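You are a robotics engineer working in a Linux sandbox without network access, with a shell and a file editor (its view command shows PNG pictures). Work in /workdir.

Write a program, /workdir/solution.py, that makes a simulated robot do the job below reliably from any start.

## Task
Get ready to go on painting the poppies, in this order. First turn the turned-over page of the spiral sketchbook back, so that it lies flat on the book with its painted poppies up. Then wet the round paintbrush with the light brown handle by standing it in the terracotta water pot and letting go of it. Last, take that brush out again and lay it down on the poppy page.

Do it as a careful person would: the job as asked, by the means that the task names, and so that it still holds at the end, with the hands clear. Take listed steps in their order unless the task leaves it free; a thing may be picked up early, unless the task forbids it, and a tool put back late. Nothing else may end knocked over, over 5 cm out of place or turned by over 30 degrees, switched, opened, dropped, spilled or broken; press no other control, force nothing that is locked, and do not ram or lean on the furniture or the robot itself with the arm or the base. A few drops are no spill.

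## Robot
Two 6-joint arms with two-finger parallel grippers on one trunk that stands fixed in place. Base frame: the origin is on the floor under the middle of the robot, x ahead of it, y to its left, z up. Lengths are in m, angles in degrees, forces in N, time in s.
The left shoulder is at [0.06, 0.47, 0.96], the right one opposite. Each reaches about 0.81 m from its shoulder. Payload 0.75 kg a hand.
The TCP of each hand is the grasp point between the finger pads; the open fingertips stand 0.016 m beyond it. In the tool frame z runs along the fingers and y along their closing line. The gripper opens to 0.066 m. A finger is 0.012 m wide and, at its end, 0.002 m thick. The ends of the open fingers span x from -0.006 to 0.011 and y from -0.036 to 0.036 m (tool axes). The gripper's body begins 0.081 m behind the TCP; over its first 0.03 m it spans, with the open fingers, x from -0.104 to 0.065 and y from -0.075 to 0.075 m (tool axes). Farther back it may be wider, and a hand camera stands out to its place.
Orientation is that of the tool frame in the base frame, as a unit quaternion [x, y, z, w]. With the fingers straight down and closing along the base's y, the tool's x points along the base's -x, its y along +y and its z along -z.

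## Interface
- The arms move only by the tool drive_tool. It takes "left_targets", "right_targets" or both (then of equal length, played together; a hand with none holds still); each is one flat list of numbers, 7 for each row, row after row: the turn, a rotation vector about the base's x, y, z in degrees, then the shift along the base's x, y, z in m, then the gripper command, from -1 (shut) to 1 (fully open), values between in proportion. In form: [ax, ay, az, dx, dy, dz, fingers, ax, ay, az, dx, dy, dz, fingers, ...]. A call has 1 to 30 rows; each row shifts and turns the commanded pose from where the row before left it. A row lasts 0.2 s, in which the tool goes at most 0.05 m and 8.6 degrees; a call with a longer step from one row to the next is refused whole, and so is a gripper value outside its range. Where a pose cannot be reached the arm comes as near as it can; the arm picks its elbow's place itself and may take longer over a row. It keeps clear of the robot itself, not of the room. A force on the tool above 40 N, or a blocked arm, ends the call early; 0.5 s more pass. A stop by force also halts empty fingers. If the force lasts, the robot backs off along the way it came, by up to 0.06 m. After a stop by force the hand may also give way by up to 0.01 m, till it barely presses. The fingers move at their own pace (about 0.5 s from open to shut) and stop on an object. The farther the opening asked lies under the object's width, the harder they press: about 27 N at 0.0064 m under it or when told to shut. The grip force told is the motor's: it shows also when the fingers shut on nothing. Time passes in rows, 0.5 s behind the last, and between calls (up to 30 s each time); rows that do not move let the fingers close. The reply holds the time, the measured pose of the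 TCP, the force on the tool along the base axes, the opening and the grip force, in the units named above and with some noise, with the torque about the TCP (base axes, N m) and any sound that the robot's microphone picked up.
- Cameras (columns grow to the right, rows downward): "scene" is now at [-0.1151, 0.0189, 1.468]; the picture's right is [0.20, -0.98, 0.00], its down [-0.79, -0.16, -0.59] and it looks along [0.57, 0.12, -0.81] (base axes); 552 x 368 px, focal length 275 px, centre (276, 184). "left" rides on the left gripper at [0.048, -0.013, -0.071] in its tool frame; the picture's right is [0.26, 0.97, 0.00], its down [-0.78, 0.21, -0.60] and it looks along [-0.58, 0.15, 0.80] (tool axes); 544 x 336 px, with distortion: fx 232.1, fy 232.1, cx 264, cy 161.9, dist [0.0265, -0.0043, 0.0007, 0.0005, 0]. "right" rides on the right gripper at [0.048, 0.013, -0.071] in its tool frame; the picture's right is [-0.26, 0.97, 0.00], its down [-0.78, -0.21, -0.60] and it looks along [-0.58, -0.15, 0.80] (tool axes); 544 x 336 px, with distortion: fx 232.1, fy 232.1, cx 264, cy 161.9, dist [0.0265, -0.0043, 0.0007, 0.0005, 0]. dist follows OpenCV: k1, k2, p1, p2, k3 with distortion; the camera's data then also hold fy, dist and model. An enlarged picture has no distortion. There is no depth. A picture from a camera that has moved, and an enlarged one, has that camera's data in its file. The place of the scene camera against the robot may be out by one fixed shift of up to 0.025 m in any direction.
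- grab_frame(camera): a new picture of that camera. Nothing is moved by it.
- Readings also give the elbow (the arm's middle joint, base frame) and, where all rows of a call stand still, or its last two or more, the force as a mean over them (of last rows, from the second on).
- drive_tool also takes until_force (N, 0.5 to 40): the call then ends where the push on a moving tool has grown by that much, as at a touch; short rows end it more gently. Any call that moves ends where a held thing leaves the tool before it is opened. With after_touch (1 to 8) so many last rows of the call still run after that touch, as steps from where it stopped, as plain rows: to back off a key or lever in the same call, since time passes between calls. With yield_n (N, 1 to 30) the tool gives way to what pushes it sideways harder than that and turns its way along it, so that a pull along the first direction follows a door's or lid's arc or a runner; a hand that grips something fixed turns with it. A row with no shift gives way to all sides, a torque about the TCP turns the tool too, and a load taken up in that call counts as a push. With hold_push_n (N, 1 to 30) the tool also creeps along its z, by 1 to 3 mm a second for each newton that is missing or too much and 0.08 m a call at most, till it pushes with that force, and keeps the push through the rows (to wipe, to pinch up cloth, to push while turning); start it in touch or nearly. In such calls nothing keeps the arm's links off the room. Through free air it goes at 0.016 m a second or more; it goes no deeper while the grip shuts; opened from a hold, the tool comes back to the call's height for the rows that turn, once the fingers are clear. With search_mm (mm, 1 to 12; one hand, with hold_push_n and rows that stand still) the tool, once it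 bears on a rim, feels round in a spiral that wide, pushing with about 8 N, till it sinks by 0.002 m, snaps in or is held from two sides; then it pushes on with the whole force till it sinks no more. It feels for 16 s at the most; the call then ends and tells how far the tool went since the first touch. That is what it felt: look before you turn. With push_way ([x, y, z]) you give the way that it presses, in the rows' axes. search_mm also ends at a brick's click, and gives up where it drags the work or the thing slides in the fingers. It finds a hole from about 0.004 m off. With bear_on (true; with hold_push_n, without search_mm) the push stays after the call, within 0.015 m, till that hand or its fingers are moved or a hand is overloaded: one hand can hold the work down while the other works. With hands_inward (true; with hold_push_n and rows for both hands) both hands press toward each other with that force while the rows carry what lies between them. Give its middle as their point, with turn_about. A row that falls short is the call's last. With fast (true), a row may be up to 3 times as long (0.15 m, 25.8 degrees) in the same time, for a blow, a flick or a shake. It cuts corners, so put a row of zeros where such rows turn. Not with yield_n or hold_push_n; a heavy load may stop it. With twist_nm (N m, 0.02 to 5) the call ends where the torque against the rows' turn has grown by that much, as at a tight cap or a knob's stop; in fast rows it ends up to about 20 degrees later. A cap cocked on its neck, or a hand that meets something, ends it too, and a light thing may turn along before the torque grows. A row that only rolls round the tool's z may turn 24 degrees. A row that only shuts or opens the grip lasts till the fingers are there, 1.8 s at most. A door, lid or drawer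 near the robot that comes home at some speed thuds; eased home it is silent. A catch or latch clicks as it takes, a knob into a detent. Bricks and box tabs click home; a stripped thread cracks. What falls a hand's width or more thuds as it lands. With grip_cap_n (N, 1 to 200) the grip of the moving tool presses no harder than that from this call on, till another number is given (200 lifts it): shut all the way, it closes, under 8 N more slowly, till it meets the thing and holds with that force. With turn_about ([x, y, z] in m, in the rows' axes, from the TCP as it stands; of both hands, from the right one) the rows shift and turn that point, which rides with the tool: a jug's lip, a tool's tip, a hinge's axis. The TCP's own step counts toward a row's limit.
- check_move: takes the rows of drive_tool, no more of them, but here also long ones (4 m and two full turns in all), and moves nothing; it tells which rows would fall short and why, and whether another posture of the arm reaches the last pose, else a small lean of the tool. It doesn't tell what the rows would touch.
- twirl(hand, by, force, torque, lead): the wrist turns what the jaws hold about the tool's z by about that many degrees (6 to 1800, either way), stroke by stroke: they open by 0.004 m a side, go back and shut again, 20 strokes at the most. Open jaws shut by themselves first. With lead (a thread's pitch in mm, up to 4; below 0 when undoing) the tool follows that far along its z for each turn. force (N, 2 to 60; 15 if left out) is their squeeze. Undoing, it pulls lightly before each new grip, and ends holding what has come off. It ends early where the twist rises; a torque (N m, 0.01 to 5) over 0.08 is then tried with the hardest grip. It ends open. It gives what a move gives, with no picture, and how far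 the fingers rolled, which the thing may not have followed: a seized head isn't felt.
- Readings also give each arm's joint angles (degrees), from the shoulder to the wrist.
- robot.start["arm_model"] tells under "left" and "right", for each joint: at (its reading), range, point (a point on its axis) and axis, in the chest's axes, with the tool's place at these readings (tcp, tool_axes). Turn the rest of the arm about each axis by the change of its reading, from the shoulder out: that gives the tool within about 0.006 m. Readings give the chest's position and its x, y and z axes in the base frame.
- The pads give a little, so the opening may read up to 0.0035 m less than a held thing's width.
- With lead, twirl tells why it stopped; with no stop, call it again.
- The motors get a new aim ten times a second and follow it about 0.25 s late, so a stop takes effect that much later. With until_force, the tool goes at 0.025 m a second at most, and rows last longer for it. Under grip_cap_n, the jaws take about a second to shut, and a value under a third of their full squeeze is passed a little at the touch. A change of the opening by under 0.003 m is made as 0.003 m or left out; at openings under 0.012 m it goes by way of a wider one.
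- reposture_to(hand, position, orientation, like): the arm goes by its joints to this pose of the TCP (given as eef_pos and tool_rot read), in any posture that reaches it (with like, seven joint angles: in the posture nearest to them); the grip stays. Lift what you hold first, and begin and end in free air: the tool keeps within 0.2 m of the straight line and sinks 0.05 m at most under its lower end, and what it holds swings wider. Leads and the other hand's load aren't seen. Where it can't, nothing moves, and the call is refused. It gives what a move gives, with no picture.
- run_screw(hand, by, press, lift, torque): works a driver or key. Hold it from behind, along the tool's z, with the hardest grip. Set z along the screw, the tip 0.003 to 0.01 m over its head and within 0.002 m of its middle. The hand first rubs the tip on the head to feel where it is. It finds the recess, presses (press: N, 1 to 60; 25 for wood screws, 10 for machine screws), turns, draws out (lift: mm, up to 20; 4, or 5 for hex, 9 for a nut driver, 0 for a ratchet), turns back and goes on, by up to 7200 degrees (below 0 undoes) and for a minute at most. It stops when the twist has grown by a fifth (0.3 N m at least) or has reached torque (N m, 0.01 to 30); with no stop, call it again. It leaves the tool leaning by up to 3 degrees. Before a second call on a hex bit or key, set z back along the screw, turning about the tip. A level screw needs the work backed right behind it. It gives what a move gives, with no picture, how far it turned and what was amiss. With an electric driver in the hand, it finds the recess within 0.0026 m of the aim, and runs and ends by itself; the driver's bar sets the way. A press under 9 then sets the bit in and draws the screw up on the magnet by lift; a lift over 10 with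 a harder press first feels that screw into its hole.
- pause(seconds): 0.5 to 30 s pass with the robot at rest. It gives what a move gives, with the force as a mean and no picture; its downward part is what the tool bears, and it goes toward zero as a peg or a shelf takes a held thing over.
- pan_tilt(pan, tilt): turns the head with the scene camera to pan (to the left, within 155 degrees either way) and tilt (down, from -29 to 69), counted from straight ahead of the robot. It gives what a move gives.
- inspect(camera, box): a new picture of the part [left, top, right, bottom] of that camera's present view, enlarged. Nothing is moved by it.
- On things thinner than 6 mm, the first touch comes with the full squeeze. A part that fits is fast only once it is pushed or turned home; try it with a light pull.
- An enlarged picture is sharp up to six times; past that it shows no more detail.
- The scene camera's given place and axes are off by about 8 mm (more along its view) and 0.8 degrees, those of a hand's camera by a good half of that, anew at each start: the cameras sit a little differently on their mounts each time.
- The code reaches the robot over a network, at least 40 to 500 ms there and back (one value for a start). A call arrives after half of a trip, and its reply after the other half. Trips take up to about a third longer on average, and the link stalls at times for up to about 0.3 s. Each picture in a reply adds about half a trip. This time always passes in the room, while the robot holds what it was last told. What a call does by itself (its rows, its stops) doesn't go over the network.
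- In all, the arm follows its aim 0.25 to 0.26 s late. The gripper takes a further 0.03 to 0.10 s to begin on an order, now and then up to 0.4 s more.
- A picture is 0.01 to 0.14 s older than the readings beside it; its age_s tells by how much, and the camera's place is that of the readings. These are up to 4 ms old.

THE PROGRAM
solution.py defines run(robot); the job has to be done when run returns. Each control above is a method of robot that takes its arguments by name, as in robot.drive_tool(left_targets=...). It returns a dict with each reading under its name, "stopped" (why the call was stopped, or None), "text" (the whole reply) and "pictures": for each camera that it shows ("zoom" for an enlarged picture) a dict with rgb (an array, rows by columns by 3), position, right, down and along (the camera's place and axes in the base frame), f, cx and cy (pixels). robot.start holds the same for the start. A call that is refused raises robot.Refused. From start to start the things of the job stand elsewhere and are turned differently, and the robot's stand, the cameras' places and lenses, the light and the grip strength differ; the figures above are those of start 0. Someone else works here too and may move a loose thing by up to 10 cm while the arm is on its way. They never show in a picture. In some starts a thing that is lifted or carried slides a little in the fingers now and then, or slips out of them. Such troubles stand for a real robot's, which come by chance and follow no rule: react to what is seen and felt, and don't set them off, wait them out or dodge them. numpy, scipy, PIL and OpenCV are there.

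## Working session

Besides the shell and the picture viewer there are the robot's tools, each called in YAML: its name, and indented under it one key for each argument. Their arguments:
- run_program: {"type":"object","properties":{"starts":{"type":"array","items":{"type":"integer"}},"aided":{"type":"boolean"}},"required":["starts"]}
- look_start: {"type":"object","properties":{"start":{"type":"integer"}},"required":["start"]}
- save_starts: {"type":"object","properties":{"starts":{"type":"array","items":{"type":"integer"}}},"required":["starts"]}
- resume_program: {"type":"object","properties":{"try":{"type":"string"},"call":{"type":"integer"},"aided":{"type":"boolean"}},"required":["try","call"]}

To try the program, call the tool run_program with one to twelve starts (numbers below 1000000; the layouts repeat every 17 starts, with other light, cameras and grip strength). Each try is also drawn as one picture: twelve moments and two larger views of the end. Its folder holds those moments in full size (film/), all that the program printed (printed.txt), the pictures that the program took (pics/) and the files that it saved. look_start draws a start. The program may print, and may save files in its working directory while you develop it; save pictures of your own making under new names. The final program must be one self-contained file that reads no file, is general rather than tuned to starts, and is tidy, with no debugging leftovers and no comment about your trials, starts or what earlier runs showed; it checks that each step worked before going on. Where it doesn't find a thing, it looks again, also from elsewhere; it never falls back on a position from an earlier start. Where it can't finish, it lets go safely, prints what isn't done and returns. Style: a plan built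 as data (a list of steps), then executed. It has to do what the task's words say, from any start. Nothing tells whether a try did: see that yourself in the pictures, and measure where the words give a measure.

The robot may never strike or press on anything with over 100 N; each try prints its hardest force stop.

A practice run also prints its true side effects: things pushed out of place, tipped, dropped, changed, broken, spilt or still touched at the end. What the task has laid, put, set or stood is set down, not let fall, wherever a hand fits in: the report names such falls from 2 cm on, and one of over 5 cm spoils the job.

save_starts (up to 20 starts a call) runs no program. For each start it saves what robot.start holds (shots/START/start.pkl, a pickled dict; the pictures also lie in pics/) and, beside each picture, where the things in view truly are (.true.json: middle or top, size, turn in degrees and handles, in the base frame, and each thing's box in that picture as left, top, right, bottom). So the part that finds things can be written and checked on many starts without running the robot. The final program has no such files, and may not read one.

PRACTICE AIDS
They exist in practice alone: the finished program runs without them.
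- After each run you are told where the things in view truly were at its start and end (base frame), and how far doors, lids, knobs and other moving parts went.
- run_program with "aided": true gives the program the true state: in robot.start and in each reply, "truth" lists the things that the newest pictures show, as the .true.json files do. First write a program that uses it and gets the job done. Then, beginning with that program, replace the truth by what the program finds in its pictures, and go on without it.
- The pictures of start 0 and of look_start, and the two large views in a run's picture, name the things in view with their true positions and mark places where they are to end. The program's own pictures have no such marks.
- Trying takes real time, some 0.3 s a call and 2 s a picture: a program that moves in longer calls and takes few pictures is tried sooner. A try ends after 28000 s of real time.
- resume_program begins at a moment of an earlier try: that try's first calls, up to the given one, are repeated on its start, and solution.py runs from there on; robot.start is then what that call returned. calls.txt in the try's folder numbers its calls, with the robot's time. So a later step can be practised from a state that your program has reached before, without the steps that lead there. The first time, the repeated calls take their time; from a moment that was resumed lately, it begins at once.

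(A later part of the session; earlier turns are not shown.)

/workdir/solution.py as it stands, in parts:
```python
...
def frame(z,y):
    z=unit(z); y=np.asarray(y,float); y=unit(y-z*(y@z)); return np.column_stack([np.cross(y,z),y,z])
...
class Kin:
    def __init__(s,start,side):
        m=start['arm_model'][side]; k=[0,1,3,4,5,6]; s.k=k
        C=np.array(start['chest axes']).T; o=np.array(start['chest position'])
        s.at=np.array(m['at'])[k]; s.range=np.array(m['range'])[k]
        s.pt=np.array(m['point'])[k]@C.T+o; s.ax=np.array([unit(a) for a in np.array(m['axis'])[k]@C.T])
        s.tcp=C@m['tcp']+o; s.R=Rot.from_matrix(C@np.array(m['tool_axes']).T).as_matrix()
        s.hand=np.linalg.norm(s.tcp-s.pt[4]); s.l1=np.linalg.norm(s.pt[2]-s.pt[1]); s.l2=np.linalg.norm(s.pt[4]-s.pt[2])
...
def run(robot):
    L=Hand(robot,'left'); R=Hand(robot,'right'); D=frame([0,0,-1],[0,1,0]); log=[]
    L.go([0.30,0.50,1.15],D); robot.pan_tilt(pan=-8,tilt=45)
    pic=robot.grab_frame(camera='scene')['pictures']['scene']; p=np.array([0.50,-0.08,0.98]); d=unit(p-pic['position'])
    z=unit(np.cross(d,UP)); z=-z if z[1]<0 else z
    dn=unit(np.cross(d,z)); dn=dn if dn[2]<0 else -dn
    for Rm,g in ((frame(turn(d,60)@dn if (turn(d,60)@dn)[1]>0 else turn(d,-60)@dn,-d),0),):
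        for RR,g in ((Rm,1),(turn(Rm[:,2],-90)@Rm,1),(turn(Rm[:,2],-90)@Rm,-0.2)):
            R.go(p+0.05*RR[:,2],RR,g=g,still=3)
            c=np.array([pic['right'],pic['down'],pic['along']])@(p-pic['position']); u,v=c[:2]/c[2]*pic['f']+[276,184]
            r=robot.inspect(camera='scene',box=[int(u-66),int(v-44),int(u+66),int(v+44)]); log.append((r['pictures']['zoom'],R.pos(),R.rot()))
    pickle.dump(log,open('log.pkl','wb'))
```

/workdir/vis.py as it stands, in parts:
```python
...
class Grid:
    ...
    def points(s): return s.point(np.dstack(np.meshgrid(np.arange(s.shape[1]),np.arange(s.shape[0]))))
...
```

View /workdir/view/a.png

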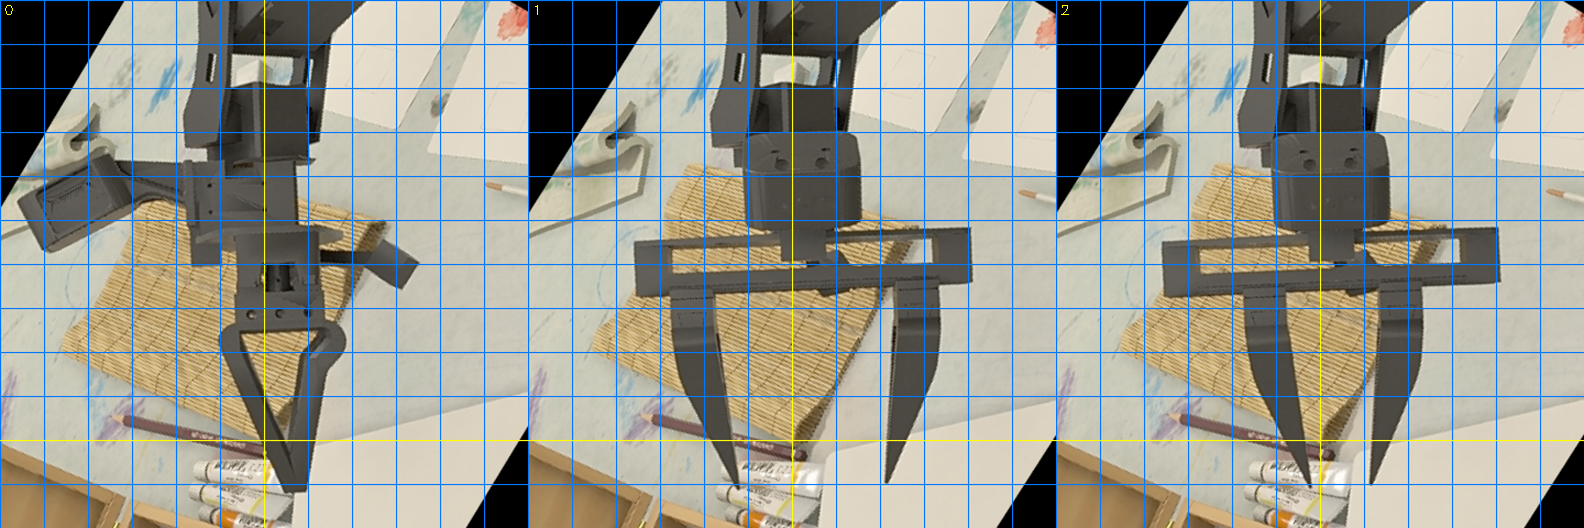

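```bash
mkdir -p /workdir/src; cd /workdir/src; cat > a_base.py <<'E'
"""Turn the poppy page back, wet the round brush in the pot, and lay it on the page.

The right arm does the work; the left one stays out of the way.  Lengths are in m and
angles in degrees.  A pose is a pair (position, rotation matrix) in the base frame.
"""
from collections import namedtuple
from itertools import product

import cv2
import numpy as np
from scipy.optimize import least_squares
from scipy.spatial.transform import Rotation

UP = np.array([0.0, 0.0, 1.0])


class Trouble(Exception):
    """A step did not go as it should."""


# ---------------------------------------------------------------- geometry

def norm(v):
    return float(np.sqrt(np.dot(v, v)))


def unit(v):
    return np.asarray(v, float) / norm(v)


def cross(a, b):
    return np.array([a[1] * b[2] - a[2] * b[1], a[2] * b[0] - a[0] * b[2], a[0] * b[1] - a[1] * b[0]])


def sin(angle):
    return np.sin(np.radians(angle))


def cos(angle):
    return np.cos(np.radians(angle))


def heading(angle):
    """The level unit vector (or vectors) that far to the left of straight ahead."""
    return np.stack([cos(angle), sin(angle), np.zeros(np.shape(angle))], -1)


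def bearing(v):
    return np.degrees(np.arctan2(v[1], v[0]))


def wrap(angle):
    return (angle + 180) % 360 - 180


def spin(vector):
    """The rotation matrix of a rotation vector."""
    return cv2.Rodrigues(np.radians(np.asarray(vector, float)))[0]


def spin_between(start, end):
    return Rotation.from_matrix(end @ start.T).as_rotvec(degrees=True)


def angle_about(a, b, axis):
    return np.degrees(np.arctan2(cross(a, b) @ axis, a @ b - (a @ axis) * (b @ axis)))


def tool(yaw=0.0, pitch=0.0, roll=0.0):
    """Fingers down, swung forward by pitch, headed by yaw and rolled about themselves."""
    return spin([0, 0, yaw]) @ spin([0, 180 - pitch, 0]) @ spin([0, 0, roll])


def between(a, b, step, turn):
    """Evenly spaced poses after a, up to b."""
    shift, swing = b[0] - a[0], spin_between(a[1], b[1])
    n = int(max(1, np.ceil(norm(shift) / step), np.ceil(norm(swing) / turn)))
    return [(a[0] + shift * k / n, spin(swing * k / n) @ a[1]) for k in range(1, n + 1)]


def shifted(pose, shift):
    return pose[0] + shift, pose[1]


class Kinematics:
    """One arm's six joints, from the model that the robot gives."""

    JOINTS = [0, 1, 3, 4, 5, 6]

    def __init__(self, start, side):
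        model = start["arm_model"][side]
        chest, origin = np.array(start["chest axes"]).T, np.array(start["chest position"])
        self.zero = np.array(model["at"])[self.JOINTS]
        self.limits = np.array(model["range"])[self.JOINTS]
        self.points = np.array(model["point"])[self.JOINTS] @ chest.T + origin
        self.axes = np.array([unit(chest @ model["axis"][j]) for j in self.JOINTS])
        self.tcp = chest @ model["tcp"] + origin
        self.tool = Rotation.from_matrix(chest @ np.array(model["tool_axes"]).T).as_matrix()
        self.shoulder, elbow, wrist = self.points[[1, 2, 4]]
        self.upper, self.fore = elbow - self.shoulder, wrist - elbow
        self.hand = norm(self.tcp - wrist)
        self.reach = norm(self.upper) + norm(self.fore)

    def forward(self, joints):
        rot, pos = np.eye(3), np.zeros(3)
        for axis, point, angle in zip(self.axes, self.points, joints - self.zero):
            turn = spin(axis * angle)
            pos, rot = pos + rot @ (point - turn @ point), rot @ turn
        return rot @ self.tcp + pos, rot @ self.tool

    def slack(self, pose):
        """How much farther the arm could stretch at this pose."""
        return self.reach - norm(pose[0] - self.hand * pose[1][:, 2] - self.shoulder)

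    def inverse(self, pose):
        """The joints for a pose, elbow up and wrist bent downward; None beyond reach."""
        if self.slack(pose) <= 0:
            return None
        a, b, ax = norm(self.upper), norm(self.fore), self.axes
        wrist, wrist0 = pose[0] - self.hand * pose[1][:, 2] - self.shoulder, self.upper + self.fore
        inner = np.degrees(np.arccos(np.clip(
            (a * a + b * b - np.array([wrist0 @ wrist0, wrist @ wrist])) / (2 * a * b), -1, 1)))
        base = angle_about(wrist0, wrist, ax[0])
        elbow = np.sign(angle_about(self.upper, self.fore, ax[2])) * (inner[0] - inner[1])
        turn1, turn3 = spin(ax[0] * base), spin(ax[2] * elbow)
        lift = angle_about(self.upper + turn3 @ self.fore, turn1.T @ wrist, ax[1])
        rest = (turn1 @ spin(ax[1] * lift) @ turn3).T @ pose[1] @ self.tool.T
        bent = angle_about(ax[3], ax[5], ax[4])
        bend = np.sign(bent) * np.degrees(np.arccos(np.clip(rest @ ax[5] @ ax[3], -1, 1))) - bent
        turn5 = spin(ax[4] * bend)
        twist = angle_about(turn5 @ ax[5], rest @ ax[5], ax[3])
        roll = angle_about(ax[4], (spin(ax[3] * twist) @ turn5).T @ rest @ ax[4], ax[5])
        return wrap(self.zero + [base, lift, elbow, twist, bend, roll])


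# ---------------------------------------------------------------- the arms

FULL_OPENING = 0.066


class Arm:
    """Drives one arm.  Its poses are the true ones: readings corrected by the joints' offsets."""

    def __init__(self, robot, side):
        self.robot, self.side = robot, side
        self.kin = Kinematics(robot.start, side)
        self.offsets = np.zeros(6)
        self.grip = 1.0
        self._read(robot.start)
        self.aim = self.reading

    def _read(self, reply):
        def get(name):
            return np.array(reply[f"{self.side}_{name}"])
        self.reading = get("eef_pos"), Rotation.from_quat(get("tool_rot")).as_matrix()
        self.joints = get("joint angles")[Kinematics.JOINTS]
        self.force, self.width = get("ft_force"), float(get("width"))

    def corrected(self, pose, joints, offsets):
        """Where something on the hand is that is read at pose."""
        read, true = self.kin.forward(joints), self.kin.forward(joints + offsets)
        turn = true[1] @ read[1].T
        return true[0] + turn @ (pose[0] - read[0]), turn @ pose[1]

    @property
    def pose(self):
        return self.corrected(self.reading, self.joints, self.offsets)

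    def ease(self, poses):
        """How well the arm gets through these poses: under 0 not at all, from 1 on easily."""
        worst, last = 1.0, None
        for pose in poses:
            joints = self.kin.inverse(pose)
            if joints is None:
                return -1.0
            joints = joints - self.offsets
            room = np.minimum(joints - self.kin.limits[:, 0], self.kin.limits[:, 1] - joints).min()
            worst = min(worst, (self.kin.slack(pose) - 0.004) / 0.02, (room - 5) / 10, (joints[4] - 13) / 15)
            if worst < 0 or (last is not None and np.abs(joints - last).max() > 120):
                return -1.0
            last = joints
        return worst

    def _aim_for(self, pose):
        joints = self.kin.inverse(pose)
        if joints is None:
            raise Trouble("a pose is out of reach")
        return self.kin.forward(joints - self.offsets)

    def _play(self, aims, still=1, **options):
        rows = []
        for aim in aims:
            for part in between(self.aim, aim, 0.045, 8.0):
                rows.append([*spin_between(self.aim[1], part[1]), *(part[0] - self.aim[0]), self.grip])
                self.aim = part
        rows += [[0.0] * 6 + [self.grip]] * still
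        for first in range(0, len(rows), 30):
            flat = [float(value) for row in rows[first:first + 30] for value in row]
            reply = self.robot.drive_tool(**{f"{self.side}_targets": flat}, **options)
            self._read(reply)
            if reply["stopped"]:
                self.aim = self.reading
                raise Trouble(f"the {self.side} arm was stopped: {reply['stopped']}")
        if norm(self.aim[0] - self.reading[0]) > 0.03 or norm(spin_between(self.aim[1], self.reading[1])) > 6:
            self.aim = self.reading

    def follow(self, poses, step=0.02, turn=5.0):
        """Go through the poses along straight lines."""
        path = [self.pose]
        for pose in poses:
            path += between(path[-1], pose, step, turn)
        self._play([self._aim_for(pose) for pose in path[1:]])

    def travel(self, pose, floor):
        """Swing the joints to a pose, the TCP no lower than floor on the way."""
        start, end = self.joints + self.offsets, self.kin.inverse(pose)
        if end is None:
            raise Trouble("a pose is out of reach")
        n = int(max(2, np.abs(end - start).max() / 6, norm(pose[0] - self.pose[0]) / 0.03))
        aims = [self.kin.forward(start + (end - start) * k / n - self.offsets) for k in range(1, n + 1)]
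        self._play([shifted(aim, max(floor - aim[0][2], 0) * UP) for aim in aims[:-1]] + aims[-1:])

    def nudge(self, shift, step=0.01):
        """Shift the aim, so that the arm's lag stays made up for."""
        self._play(between(self.aim, shifted(self.aim, shift), step, 5.0))

    def settle(self, pose, within=0.002):
        """Make up for the soft joints' lag until the hand stands at the pose."""
        goal = self._aim_for(pose)
        for _ in range(5):
            miss, twist = goal[0] - self.reading[0], spin_between(self.reading[1], goal[1])
            if norm(miss) < within and norm(twist) < 1.5:
                return
            lead = self.aim[0] + 0.9 * miss - goal[0]
            lead *= min(1.0, 0.02 / max(norm(lead), 1e-9))
            self._play([(goal[0] + lead, spin(0.6 * twist) @ self.aim[1])])

    def open_to(self, width):
        self.grip = 2 * width / FULL_OPENING - 1
        self._play([], still=2)

    def wait(self, seconds):
        self._read(self.robot.pause(seconds=seconds))

E
cat > b_cam.py <<'E'

# ---------------------------------------------------------------- pictures

class View:
    """A picture without distortion, and the pose of its camera (as given, and as corrected)."""

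    def __init__(self, picture):
        self.rgb = np.ascontiguousarray(picture["rgb"])
        self.f = np.array([picture["f"], picture.get("fy", picture["f"])])
        self.centre = np.array([picture["cx"], picture["cy"]]) - 0.5
        if picture.get("dist") is not None:
            lens = np.array([[self.f[0], 0, self.centre[0]], [0, self.f[1], self.centre[1]], [0, 0, 1]])
            self.rgb = cv2.undistort(self.rgb, lens, np.asarray(picture["dist"], float))
        axes = np.column_stack([picture["right"], picture["down"], picture["along"]])
        self.given = np.asarray(picture["position"], float), Rotation.from_matrix(axes).as_matrix()
        self.pos, self.rot = self.given

    def project(self, points):
        local = (np.asarray(points) - self.pos) @ self.rot
        return local[..., :2] / np.maximum(local[..., 2:], 1e-4) * self.f + self.centre

    def on_plane(self, pixels, height):
        flat = (np.asarray(pixels, float) - self.centre) / self.f
        rays = np.concatenate([flat, np.ones_like(flat[..., :1])], -1) @ self.rot.T
        return self.pos + rays * (height - self.pos[2]) / np.minimum(rays[..., 2:], -1e-6)

    def sample(self, image, points):
        """The values of an image, shaped like this picture, where the points show; 0 outside."""
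        return lookup(image, self.project(points))


def lookup(image, pixels):
    flat = np.clip(pixels.reshape(-1, 2), -10, 10000).astype(np.float32)
    padded = np.zeros((-(-len(flat) // 1024), 1024, 2), np.float32)
    padded.reshape(-1, 2)[:len(flat)] = flat
    values = cv2.remap(image, padded, None, cv2.INTER_LINEAR)
    return values.reshape((-1,) + image.shape[2:])[:len(flat)].reshape(pixels.shape[:-1] + image.shape[2:])


class Grid:
    """A level rectangle as seen from above: rows run along -x, columns along -y."""

    def __init__(self, area, height, cell):
        (x0, x1), (y0, y1) = area
        self.corner, self.cell = np.array([x1, y1, height]), cell
        self.shape = int((x1 - x0) / cell), int((y1 - y0) / cell)
        self.points = self.point(np.dstack(np.meshgrid(np.arange(self.shape[1]), np.arange(self.shape[0]))))

    def point(self, cells):
        cells = np.asarray(cells, float)
        return self.corner - self.cell * np.stack([cells[..., 1], cells[..., 0], 0 * cells[..., 0]], -1)

    def cells(self, points):
        return (self.corner - points)[..., [1, 0]] / self.cell

    def disk(self, radius):
        size = 2 * max(int(round(radius / self.cell)), 1) + 1
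        return cv2.getStructuringElement(cv2.MORPH_ELLIPSE, (size, size))

    def draw(self, views):
        """The views blended into one picture from above, and where they show anything."""
        total, weights = np.zeros(self.shape + (3,), np.float32), np.zeros(self.shape, np.float32)
        for view in views:
            inner = np.zeros(view.rgb.shape[:2], np.uint8)
            inner[2:-2, 2:-2] = 1
            pixels = view.project(self.points)
            weight = lookup(np.minimum(cv2.distanceTransform(inner, cv2.DIST_C, 3), 10), pixels)
            total += lookup(view.rgb, pixels) * weight[..., None]
            weights += weight
        return total / np.maximum(weights, 1e-6)[..., None], weights > 0.5


def tones(rgb):
    """Log brightness, red against blue, and green against both."""
    log = np.log(rgb.astype(np.float32) + 8)
    return np.stack([log.mean(-1), log[..., 0] - log[..., 2], log[..., 1] - (log[..., 0] + log[..., 2]) / 2], -1)


def ramp(values, zero, one):
    return np.clip((values - zero) / (one - zero), 0, 1)


def blur(image, sigma):
    return cv2.GaussianBlur(image, (0, 0), sigma)


def finger_mask(view):
    """The black fingers and the border of a hand camera's picture."""
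    light = blur(view.rgb.max(2), 1)
    dark = cv2.morphologyEx((light < 0.42 * np.percentile(light, 85)).astype(np.uint8),
                            cv2.MORPH_OPEN, np.ones((7, 7), np.uint8))
    dark[:2] = dark[-2:] = dark[:, :2] = dark[:, -2:] = 1
    return cv2.dilate(dark, np.ones((9, 9), np.uint8)) > 0


class TableMap:
    """The table from above as the scene camera shows it, with paint marks to go by."""

    PATCH = 12  # cells from a mark to the edge of its patch

    def __init__(self, views, area, height):
        self.grid = grid = Grid(area, height, 0.0015)
        self.image, seen = grid.draw(views)
        self.texture = self._texture(self.image, seen)
        tone = tones(blur(self.image, 1))
        self.tone = np.median(tone[seen & (tone[..., 0] > np.percentile(tone[..., 0][seen], 45))], 0)
        tone -= self.tone
        odd = ((tone[..., 0] < -0.5) | (tone[..., 1] > 0.35) | (tone[..., 2] < -0.14)).astype(np.uint8)
        odd = cv2.morphologyEx(odd, cv2.MORPH_CLOSE, grid.disk(0.003))
        bulky = cv2.morphologyEx(odd, cv2.MORPH_OPEN, grid.disk(0.011)) > 0
        labels = cv2.connectedComponents(odd)[1]
        self.things = np.isin(labels, np.unique(labels[bulky])) | ~seen
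        self.marks = np.zeros((0, 2), int)

    def _texture(self, image, seen):
        weight = seen.astype(np.float32)
        tone = tones(image) * np.float32([0.5, 1, 1.5]) * weight[..., None]
        fine, coarse = (blur(tone, sigma) / np.maximum(blur(weight, sigma), 1e-3)[..., None] for sigma in (1, 5.3))
        return np.clip(fine - coarse, -0.12, 0.12) * weight[..., None]

    def choose_marks(self, raised):
        """Pick well-textured patches of the bare table, away from things and from what is raised."""
        size = 2 * self.PATCH + 3
        taken = cv2.dilate((self.things | raised).astype(np.uint8), np.ones((size, size), np.uint8),
                           borderType=cv2.BORDER_CONSTANT, borderValue=1)
        strength = sum(cv2.cornerMinEigenVal(np.ascontiguousarray(self.texture[..., k]), self.PATCH)
                       for k in range(3)) * (taken == 0)
        marks = []
        while len(marks) < 700:
            _, best, _, cell = cv2.minMaxLoc(strength)
            if best < 1e-6:
                break
            cv2.circle(strength, cell, self.PATCH, 0, -1)
            marks.append(cell)
        self.marks = np.array(marks).reshape(-1, 2)

    def _match(self, view, radius):
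        grid, half, reach = self.grid, self.PATCH, int(radius / self.grid.cell)
        pixels = view.project(grid.points)
        coarseness = ((grid.points - view.pos) ** 2).sum(2) / (view.pos[2] - grid.corner[2]) / view.f[0]
        seen = (lookup((~finger_mask(view)).astype(np.float32), pixels) > 0.98) & (coarseness < 0.007)
        texture = self._texture(lookup(view.rgb, pixels), seen)
        whole = (cv2.blur(seen.astype(np.float32), (2 * half + 1,) * 2, borderType=cv2.BORDER_CONSTANT) > 0.9)
        whole = whole.astype(np.uint8)
        near = cv2.dilate(whole, grid.disk(radius / 2))
        pairs = []
        for x, y in self.marks:
            if not near[y, x]:
                continue
            left, top = max(x - half - reach, 0), max(y - half - reach, 0)
            fit = cv2.matchTemplate(texture[top:y + half + reach + 1, left:x + half + reach + 1],
                                    self.texture[y - half:y + half + 1, x - half:x + half + 1], cv2.TM_CCOEFF_NORMED)
            rows, columns = fit.shape
            _, best, _, (i, j) = cv2.minMaxLoc(fit, whole[top + half:, left + half:][:rows, :columns].copy())
            if best > 0.55 and 0 < i < columns - 1 and 0 < j < rows - 1 and best >= fit[j - 1:j + 2, i - 1:i + 2].max():
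                di, dj = (0.5 * (a - c) / min(a - 2 * b + c, -1e-6) for a, b, c in (fit[j, i - 1:i + 2], fit[j - 1:j + 2, i]))
                pairs.append([left + half + i + di, top + half + j + dj, x, y])
        pairs = np.array(pairs).reshape(-1, 4)
        return view.project(grid.point(pairs[:, :2])), grid.point(pairs[:, 2:])

    def locate(self, view):
        """The pixels at which a hand camera sees marks, and those marks; None if it sees too few."""
        def misses(error):
            view.pos, view.rot = view.given[0] + error[3:] * 0.03, spin(error[:3] * 4.5) @ view.given[1]
            return view.project(marks) - pixels

        error = np.zeros(6)
        misses_allowed = ((0.06, 4.8), (0.015, 1.8), (0.006, 1.2))
        view.pos, view.rot = view.given
        for radius, allowed in misses_allowed:
            pixels, marks = self._match(view, radius)
            if len(marks) < 12:
                return None
            flat = view.on_plane(pixels, self.grid.corner[2])
            good = cv2.estimateAffine2D(flat[:, :2].astype(np.float32), marks[:, :2].astype(np.float32),
                                        ransacReprojThreshold=allowed / 400)[1].ravel() > 0
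            for _ in range(2):
                error = least_squares(lambda e: np.r_[misses(e)[good].ravel() * 2.4 / allowed, e], error, loss="cauchy").x
                good = np.linalg.norm(misses(error), axis=1) < allowed
        return (pixels[good], marks[good]) if good.sum() >= max(12, 0.6 * len(good)) else None


# The corners of the open fingertips in the tool frame, and the way each juts out in the picture.
FINGER_CORNERS = [([0.0092, -0.0333, 0.016], [0.3, -1.0]), ([0.0092, 0.0333, 0.016], [-1.0, -1.0]),
                  ([-0.0007, -0.0333, 0.016], [1.0, -0.1]), ([-0.0007, 0.0333, 0.016], [-1.0, 0.3])]

Sighting = namedtuple("Sighting", "view joints reading pixels marks")


class Eyes:
    """The scene camera and the working hand's camera, brought into line with that arm."""

    # Expected errors: joints, hand camera (turn, shift), scene camera (turn, shift), table height.
    SPREAD = np.repeat([2.0, 0.5, 0.004, 0.8, 0.016, 0.03], [6, 3, 3, 3, 3, 1])
    PLAY = np.repeat([0.2, 0.001], 3)  # what the hand's pose may be off by besides, at each sighting

    def __init__(self, robot, arm):
        self.robot, self.arm = robot, arm
        self.errors = np.zeros(len(self.SPREAD))
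        self.wide = None

    def aim_head(self, pan, tilt):
        self.robot.pan_tilt(pan=pan, tilt=tilt)
        self.wide = View(self.robot.grab_frame(camera="scene")["pictures"]["scene"])

    def place_scene(self, view, errors=None):
        errors = self.errors if errors is None else errors
        view.pos, view.rot = view.given[0] + errors[15:18], spin(errors[12:15]) @ view.given[1]
        return view

    def place_hand(self, view, joints, errors=None):
        errors = self.errors if errors is None else errors
        pos, rot = view.given
        view.pos, view.rot = self.arm.corrected((pos + rot @ errors[9:12], rot @ spin(errors[6:9])), joints, errors[:6])
        return view

    def _zoom(self, camera, wide, pixels, least):
        """An enlarged picture of a camera's view that holds these pixels."""
        size = np.array(wide.rgb.shape[1::-1], float)
        low, high = np.clip(pixels.min(0), 0, size), np.clip(pixels.max(0), 0, size)
        half = size / 2 * min(max(((high - low) / size).max(), least), 1.0)
        middle = np.clip((low + high) / 2, half, size - half)
        box = [int(round(value)) for value in (*(middle - half), *(middle + half))]
        return View(self.robot.inspect(camera=camera, box=box)["pictures"]["zoom"])

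    def scene(self, centre, radius):
        """The scene camera's enlarged picture of a ball of room."""
        wide = self.place_scene(self.wide)
        rim = centre + radius * np.vstack([wide.rot.T[:2], -wide.rot.T[:2]])
        return self.place_scene(self._zoom("scene", wide, wide.project(rim), 1 / 6))

    def scene_tiles(self, area, height):
        """Enlarged pictures of the scene camera that cover a level area."""
        wide = self.place_scene(self.wide)
        size = np.array(wide.rgb.shape[1::-1], float)
        corners = np.clip(wide.project([[x, y, height] for x, y in product(*area)]), 0, size)
        low, high = corners.min(0), corners.max(0)
        counts = np.ceil((high - low) / (size * wide.f[0] / 800)).astype(int)
        span = (high - low) / counts
        return [self.place_scene(self._zoom("scene", wide, low + span * [[i - 0.03, j - 0.03], [i + 1.03, j + 1.03]], 1 / 6))
                for i, j in product(*map(range, counts))]

    def hand(self):
        view = View(self.robot.grab_frame(camera=self.arm.side)["pictures"][self.arm.side])
        return self.place_hand(view, self.arm.joints)

    @staticmethod
    def _in_tool(sighting, errors):
        """The sighting's view, its camera placed in the tool frame."""
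        view, (tcp, axes) = sighting.view, sighting.reading
        pos, rot = view.given
        view.pos, view.rot = axes.T @ (pos + rot @ errors[9:12] - tcp), axes.T @ rot @ spin(errors[6:9])
        return view

    def _finger_pixels(self, sightings):
        """Where the fingertips' corners show, in the outline that is dark in all the pictures."""
        light = [s.view.rgb.max(2) / np.percentile(s.view.rgb.max(2), 85) for s in sightings]
        light = cv2.resize(np.float32(np.percentile(light, 75, axis=0)), None, fx=4, fy=4, interpolation=cv2.INTER_CUBIC)
        dark = (np.argwhere(light < 0.6)[:, ::-1] + 0.5) / 4 - 0.5
        view, found = self._in_tool(sightings[0], 0 * self.errors), []
        for corner, way in FINGER_CORNERS:
            pixel = view.project(corner) if len(found) < 2 else (
                found[-2] + view.project(corner) - view.project(FINGER_CORNERS[len(found) - 2][0]))
            for radius in ((45, 10) if len(found) < 2 else (10,)):
                near = dark[np.linalg.norm(dark - pixel, axis=1) < radius]
                pixel = near[np.argmax(near @ way)] if len(near) else pixel
            found.append(pixel)
        return np.array(found)

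    def calibrate(self, sightings, height):
        """Fit all the errors to the sightings; gives the table's height and the misfit in pixels."""
        fingers, corners = self._finger_pixels(sightings), np.array([c for c, _ in FINGER_CORNERS])
        scene, count = self.wide, len(self.SPREAD)
        scene.pos, scene.rot = scene.given
        in_scene = [scene.project(s.marks) for s in sightings]

        def misses(scaled):
            errors = scaled[:count] * self.SPREAD
            self.place_scene(scene, errors)
            parts = [np.mean([self._in_tool(s, errors).project(corners) for s in sightings], 0) - fingers]
            for sighting, pixels, play in zip(sightings, in_scene, scaled[count:].reshape(-1, 6) * self.PLAY):
                view = self.place_hand(sighting.view, sighting.joints, errors)
                view.pos, view.rot = view.pos + play[3:], spin(play[:3]) @ view.rot
                parts.append(view.project(scene.on_plane(pixels, height + errors[18])) - sighting.pixels)
            return np.concatenate(parts).ravel()

        fit = least_squares(lambda scaled: np.r_[misses(scaled) / 0.7, scaled], np.zeros(count + 6 * len(sightings)))
        self.errors = fit.x[:count] * self.SPREAD
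        self.arm.offsets = self.errors[:6]
        self.debug = fit.x, misses(fit.x)[:8], fingers  # DEV
        return height + self.errors[18], float(np.sqrt(np.mean(misses(fit.x) ** 2)))

E
cat > /workdir/collect_tail.py <<'E'
import pickle
AREA=((0.25,1.15),(-0.75,0.35))
SURVEY=[([0.42,-0.42,1.0],(0,0,0)),([0.58,-0.36,0.96],(-15,20,0)),([0.47,-0.22,0.94],(0,5,80)),([0.52,-0.26,0.95],(60,40,25)),([0.36,-0.02,0.98],(25,35,-30)),([0.55,-0.33,0.95],(0,15,-60))]
def run(robot):
    L=Arm(robot,'left'); R=Arm(robot,'right'); E=Eyes(robot,R)
    L.travel((np.array([0.28,0.48,1.12]),tool()),1.05); R.travel((np.array([0.24,-0.50,1.12]),tool()),1.05)
    E.aim_head(-8,45); tiles=E.scene_tiles(AREA,0.75); hands=[]
    for p,a in SURVEY:
        R.travel((np.array(p),tool(*a)),0.93); R.wait(0.5); hands.append((E.hand(),R.joints,R.reading))
    f=lambda v:dict(v.__dict__)
    pickle.dump(dict(start={k:v for k,v in robot.start.items() if k!='pictures'},wide=f(E.wide),tiles=[f(t) for t in tiles],hands=[(f(v),j,r) for v,j,r in hands]),open('log.pkl','wb'))
E
cd /workdir; cat src/a_base.py src/b_cam.py collect_tail.py > solution.py; python3 -c "
from solution import *
import types
np.set_printoptions(precision=2,suppress=True)
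r=types.SimpleNamespace(start=pickle.load(open('shots/0/start.pkl','rb'))); A=Arm(r,'right')
print(tool(),tool(0,30))
for p,a in SURVEY: print(A.kin.inverse((np.array(p),tool(*a))),A.ease([(np.array(p),tool(*a))]))
print(Arm(r,'left').kin.inverse((np.array([0.28,0.48,1.12]),tool())),A.kin.inverse((np.array([0.24,-0.50,1.12]),tool())))
import timeit; print(timeit.timeit(lambda:A.ease([(np.array(p),tool(*a))]),number=1000))
"
```

```text
[[-1.  0.  0.]
 [ 0.  1.  0.]
 [-0.  0. -1.]] [[-0.87  0.    0.5 ]
 [ 0.    1.    0.  ]
 [-0.5   0.   -0.87]]
[ 7.87  1.83 99.34  0.   78.88  7.82] 1.0
[ 15.68  24.33  77.41 -11.44  61.41  34.63] 1.0
[ 32.46  23.49  80.46  -2.78  71.84 113.18] 1.0
[ 13.98  15.5  100.18  42.9   42.78 -47.8 ] 1.0
[ 63.95  19.71  85.48 -28.13  49.87  22.49] 1.0
[ 17.68  22.28  81.6   -5.15  61.93 -40.5 ] 1.0
[ -2.55 -25.07 102.97  -0.   102.13  -2.59] [ -9.53 -31.97 107.72  -0.01 104.29  -9.58]
0.13753351900004418
```

```bash
cd /workdir; ls; ls runs; wc -l src/* solution.py collect_tail.py; cat src/a_base.py
```

```text
collect_tail.py
kin.py
lib0.py
mont.py
pics
reg0.pkl
reg12.pkl
reg2.pkl
reg7.pkl
runs
shots
solution.py
src
start0
t1.py
t2.py
t3.py
t4.py
t5.py
t6.py
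view
vis.py
002_start0
003_start0
004_start0
004_start12
004_start2
004_start7
005_start0
  244 src/a_base.py
  292 src/b_cam.py
  547 solution.py
   11 collect_tail.py
 1094 total
"""Turn the poppy page back, wet the round brush in the pot, and lay it on the page.

The right arm does the work; the left one stays out of the way.  Lengths are in m and
angles in degrees.  A pose is a pair (position, rotation matrix) in the base frame.
"""
from collections import namedtuple
from itertools import product

import cv2
import numpy as np
from scipy.optimize import least_squares
from scipy.spatial.transform import Rotation

UP = np.array([0.0, 0.0, 1.0])


class Trouble(Exception):
    """A step did not go as it should."""


# ---------------------------------------------------------------- geometry

def norm(v):
    return float(np.sqrt(np.dot(v, v)))


def unit(v):
    return np.asarray(v, float) / norm(v)


def cross(a, b):
    return np.array([a[1] * b[2] - a[2] * b[1], a[2] * b[0] - a[0] * b[2], a[0] * b[1] - a[1] * b[0]])


def sin(angle):
    return np.sin(np.radians(angle))


def cos(angle):
    return np.cos(np.radians(angle))


def heading(angle):
    """The level unit vector (or vectors) that far to the left of straight ahead."""
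    return np.stack([cos(angle), sin(angle), np.zeros(np.shape(angle))], -1)


def bearing(v):
    return np.degrees(np.arctan2(v[1], v[0]))


def wrap(angle):
    return (angle + 180) % 360 - 180


def spin(vector):
    """The rotation matrix of a rotation vector."""
    return cv2.Rodrigues(np.radians(np.asarray(vector, float)))[0]


def spin_between(start, end):
    return Rotation.from_matrix(end @ start.T).as_rotvec(degrees=True)


def angle_about(a, b, axis):
    return np.degrees(np.arctan2(cross(a, b) @ axis, a @ b - (a @ axis) * (b @ axis)))


def tool(yaw=0.0, pitch=0.0, roll=0.0):
    """Fingers down, swung forward by pitch, headed by yaw and rolled about themselves."""
    return spin([0, 0, yaw]) @ spin([0, 180 - pitch, 0]) @ spin([0, 0, roll])


def between(a, b, step, turn):
    """Evenly spaced poses after a, up to b."""
    shift, swing = b[0] - a[0], spin_between(a[1], b[1])
    n = int(max(1, np.ceil(norm(shift) / step), np.ceil(norm(swing) / turn)))
    return [(a[0] + shift * k / n, spin(swing * k / n) @ a[1]) for k in range(1, n + 1)]


def shifted(pose, shift):
    return pose[0] + shift, pose[1]


class Kinematics:
    """One arm's six joints, from the model that the robot gives."""

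    JOINTS = [0, 1, 3, 4, 5, 6]

    def __init__(self, start, side):
        model = start["arm_model"][side]
        chest, origin = np.array(start["chest axes"]).T, np.array(start["chest position"])
        self.zero = np.array(model["at"])[self.JOINTS]
        self.limits = np.array(model["range"])[self.JOINTS]
        self.points = np.array(model["point"])[self.JOINTS] @ chest.T + origin
        self.axes = np.array([unit(chest @ model["axis"][j]) for j in self.JOINTS])
        self.tcp = chest @ model["tcp"] + origin
        self.tool = Rotation.from_matrix(chest @ np.array(model["tool_axes"]).T).as_matrix()
        self.shoulder, elbow, wrist = self.points[[1, 2, 4]]
        self.upper, self.fore = elbow - self.shoulder, wrist - elbow
        self.hand = norm(self.tcp - wrist)
        self.reach = norm(self.upper) + norm(self.fore)

    def forward(self, joints):
        rot, pos = np.eye(3), np.zeros(3)
        for axis, point, angle in zip(self.axes, self.points, joints - self.zero):
            turn = spin(axis * angle)
            pos, rot = pos + rot @ (point - turn @ point), rot @ turn
        return rot @ self.tcp + pos, rot @ self.tool

    def slack(self, pose):
        """How much farther the arm could stretch at this pose."""
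        return self.reach - norm(pose[0] - self.hand * pose[1][:, 2] - self.shoulder)

    def inverse(self, pose):
        """The joints for a pose, elbow up and wrist bent downward; None beyond reach."""
        if self.slack(pose) <= 0:
            return None
        a, b, ax = norm(self.upper), norm(self.fore), self.axes
        wrist, wrist0 = pose[0] - self.hand * pose[1][:, 2] - self.shoulder, self.upper + self.fore
        inner = np.degrees(np.arccos(np.clip(
            (a * a + b * b - np.array([wrist0 @ wrist0, wrist @ wrist])) / (2 * a * b), -1, 1)))
        base = angle_about(wrist0, wrist, ax[0])
        elbow = np.sign(angle_about(self.upper, self.fore, ax[2])) * (inner[0] - inner[1])
        turn1, turn3 = spin(ax[0] * base), spin(ax[2] * elbow)
        lift = angle_about(self.upper + turn3 @ self.fore, turn1.T @ wrist, ax[1])
        rest = (turn1 @ spin(ax[1] * lift) @ turn3).T @ pose[1] @ self.tool.T
        bent = angle_about(ax[3], ax[5], ax[4])
        bend = np.sign(bent) * np.degrees(np.arccos(np.clip(rest @ ax[5] @ ax[3], -1, 1))) - bent
        turn5 = spin(ax[4] * bend)
        twist = angle_about(turn5 @ ax[5], rest @ ax[5], ax[3])
        roll = angle_about(ax[4], (spin(ax[3] * twist) @ turn5).T @ rest @ ax[4], ax[5])
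        return wrap(self.zero + [base, lift, elbow, twist, bend, roll])


# ---------------------------------------------------------------- the arms

FULL_OPENING = 0.066


class Arm:
    """Drives one arm.  Its poses are the true ones: readings corrected by the joints' offsets."""

    def __init__(self, robot, side):
        self.robot, self.side = robot, side
        self.kin = Kinematics(robot.start, side)
        self.offsets = np.zeros(6)
        self.grip = 1.0
        self._read(robot.start)
        self.aim = self.reading

    def _read(self, reply):
        def get(name):
            return np.array(reply[f"{self.side}_{name}"])
        self.reading = get("eef_pos"), Rotation.from_quat(get("tool_rot")).as_matrix()
        self.joints = get("joint angles")[Kinematics.JOINTS]
        self.force, self.width = get("ft_force"), float(get("width"))

    def corrected(self, pose, joints, offsets):
        """Where something on the hand is that is read at pose."""
        read, true = self.kin.forward(joints), self.kin.forward(joints + offsets)
        turn = true[1] @ read[1].T
        return true[0] + turn @ (pose[0] - read[0]), turn @ pose[1]

    @property
    def pose(self):
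        return self.corrected(self.reading, self.joints, self.offsets)

    def ease(self, poses):
        """How well the arm gets through these poses: under 0 not at all, from 1 on easily."""
        worst, last = 1.0, None
        for pose in poses:
            joints = self.kin.inverse(pose)
            if joints is None:
                return -1.0
            joints = joints - self.offsets
            room = np.minimum(joints - self.kin.limits[:, 0], self.kin.limits[:, 1] - joints).min()
            worst = min(worst, (self.kin.slack(pose) - 0.004) / 0.02, (room - 5) / 10, (joints[4] - 13) / 15)
            if worst < 0 or (last is not None and np.abs(joints - last).max() > 120):
                return -1.0
            last = joints
        return worst

    def _aim_for(self, pose):
        joints = self.kin.inverse(pose)
        if joints is None:
            raise Trouble("a pose is out of reach")
        return self.kin.forward(joints - self.offsets)

    def _play(self, aims, still=1, **options):
        rows = []
        for aim in aims:
            for part in between(self.aim, aim, 0.045, 8.0):
                rows.append([*spin_between(self.aim[1], part[1]), *(part[0] - self.aim[0]), self.grip])
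                self.aim = part
        rows += [[0.0] * 6 + [self.grip]] * still
        for first in range(0, len(rows), 30):
            flat = [float(value) for row in rows[first:first + 30] for value in row]
            reply = self.robot.drive_tool(**{f"{self.side}_targets": flat}, **options)
            self._read(reply)
            if reply["stopped"]:
                self.aim = self.reading
                raise Trouble(f"the {self.side} arm was stopped: {reply['stopped']}")
        if norm(self.aim[0] - self.reading[0]) > 0.03 or norm(spin_between(self.aim[1], self.reading[1])) > 6:
            self.aim = self.reading

    def follow(self, poses, step=0.02, turn=5.0):
        """Go through the poses along straight lines."""
        path = [self.pose]
        for pose in poses:
            path += between(path[-1], pose, step, turn)
        self._play([self._aim_for(pose) for pose in path[1:]])

    def travel(self, pose, floor):
        """Swing the joints to a pose, the TCP no lower than floor on the way."""
        start, end = self.joints + self.offsets, self.kin.inverse(pose)
        if end is None:
            raise Trouble("a pose is out of reach")
        n = int(max(2, np.abs(end - start).max() / 6, norm(pose[0] - self.pose[0]) / 0.03))
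        aims = [self.kin.forward(start + (end - start) * k / n - self.offsets) for k in range(1, n + 1)]
        self._play([shifted(aim, max(floor - aim[0][2], 0) * UP) for aim in aims[:-1]] + aims[-1:])

    def nudge(self, shift, step=0.01):
        """Shift the aim, so that the arm's lag stays made up for."""
        self._play(between(self.aim, shifted(self.aim, shift), step, 5.0))

    def settle(self, pose, within=0.002):
        """Make up for the soft joints' lag until the hand stands at the pose."""
        goal = self._aim_for(pose)
        for _ in range(5):
            miss, twist = goal[0] - self.reading[0], spin_between(self.reading[1], goal[1])
            if norm(miss) < within and norm(twist) < 1.5:
                return
            lead = self.aim[0] + 0.9 * miss - goal[0]
            lead *= min(1.0, 0.02 / max(norm(lead), 1e-9))
            self._play([(goal[0] + lead, spin(0.6 * twist) @ self.aim[1])])

    def open_to(self, width):
        self.grip = 2 * width / FULL_OPENING - 1
        self._play([], still=2)

    def wait(self, seconds):
        self._read(self.robot.pause(seconds=seconds))
```

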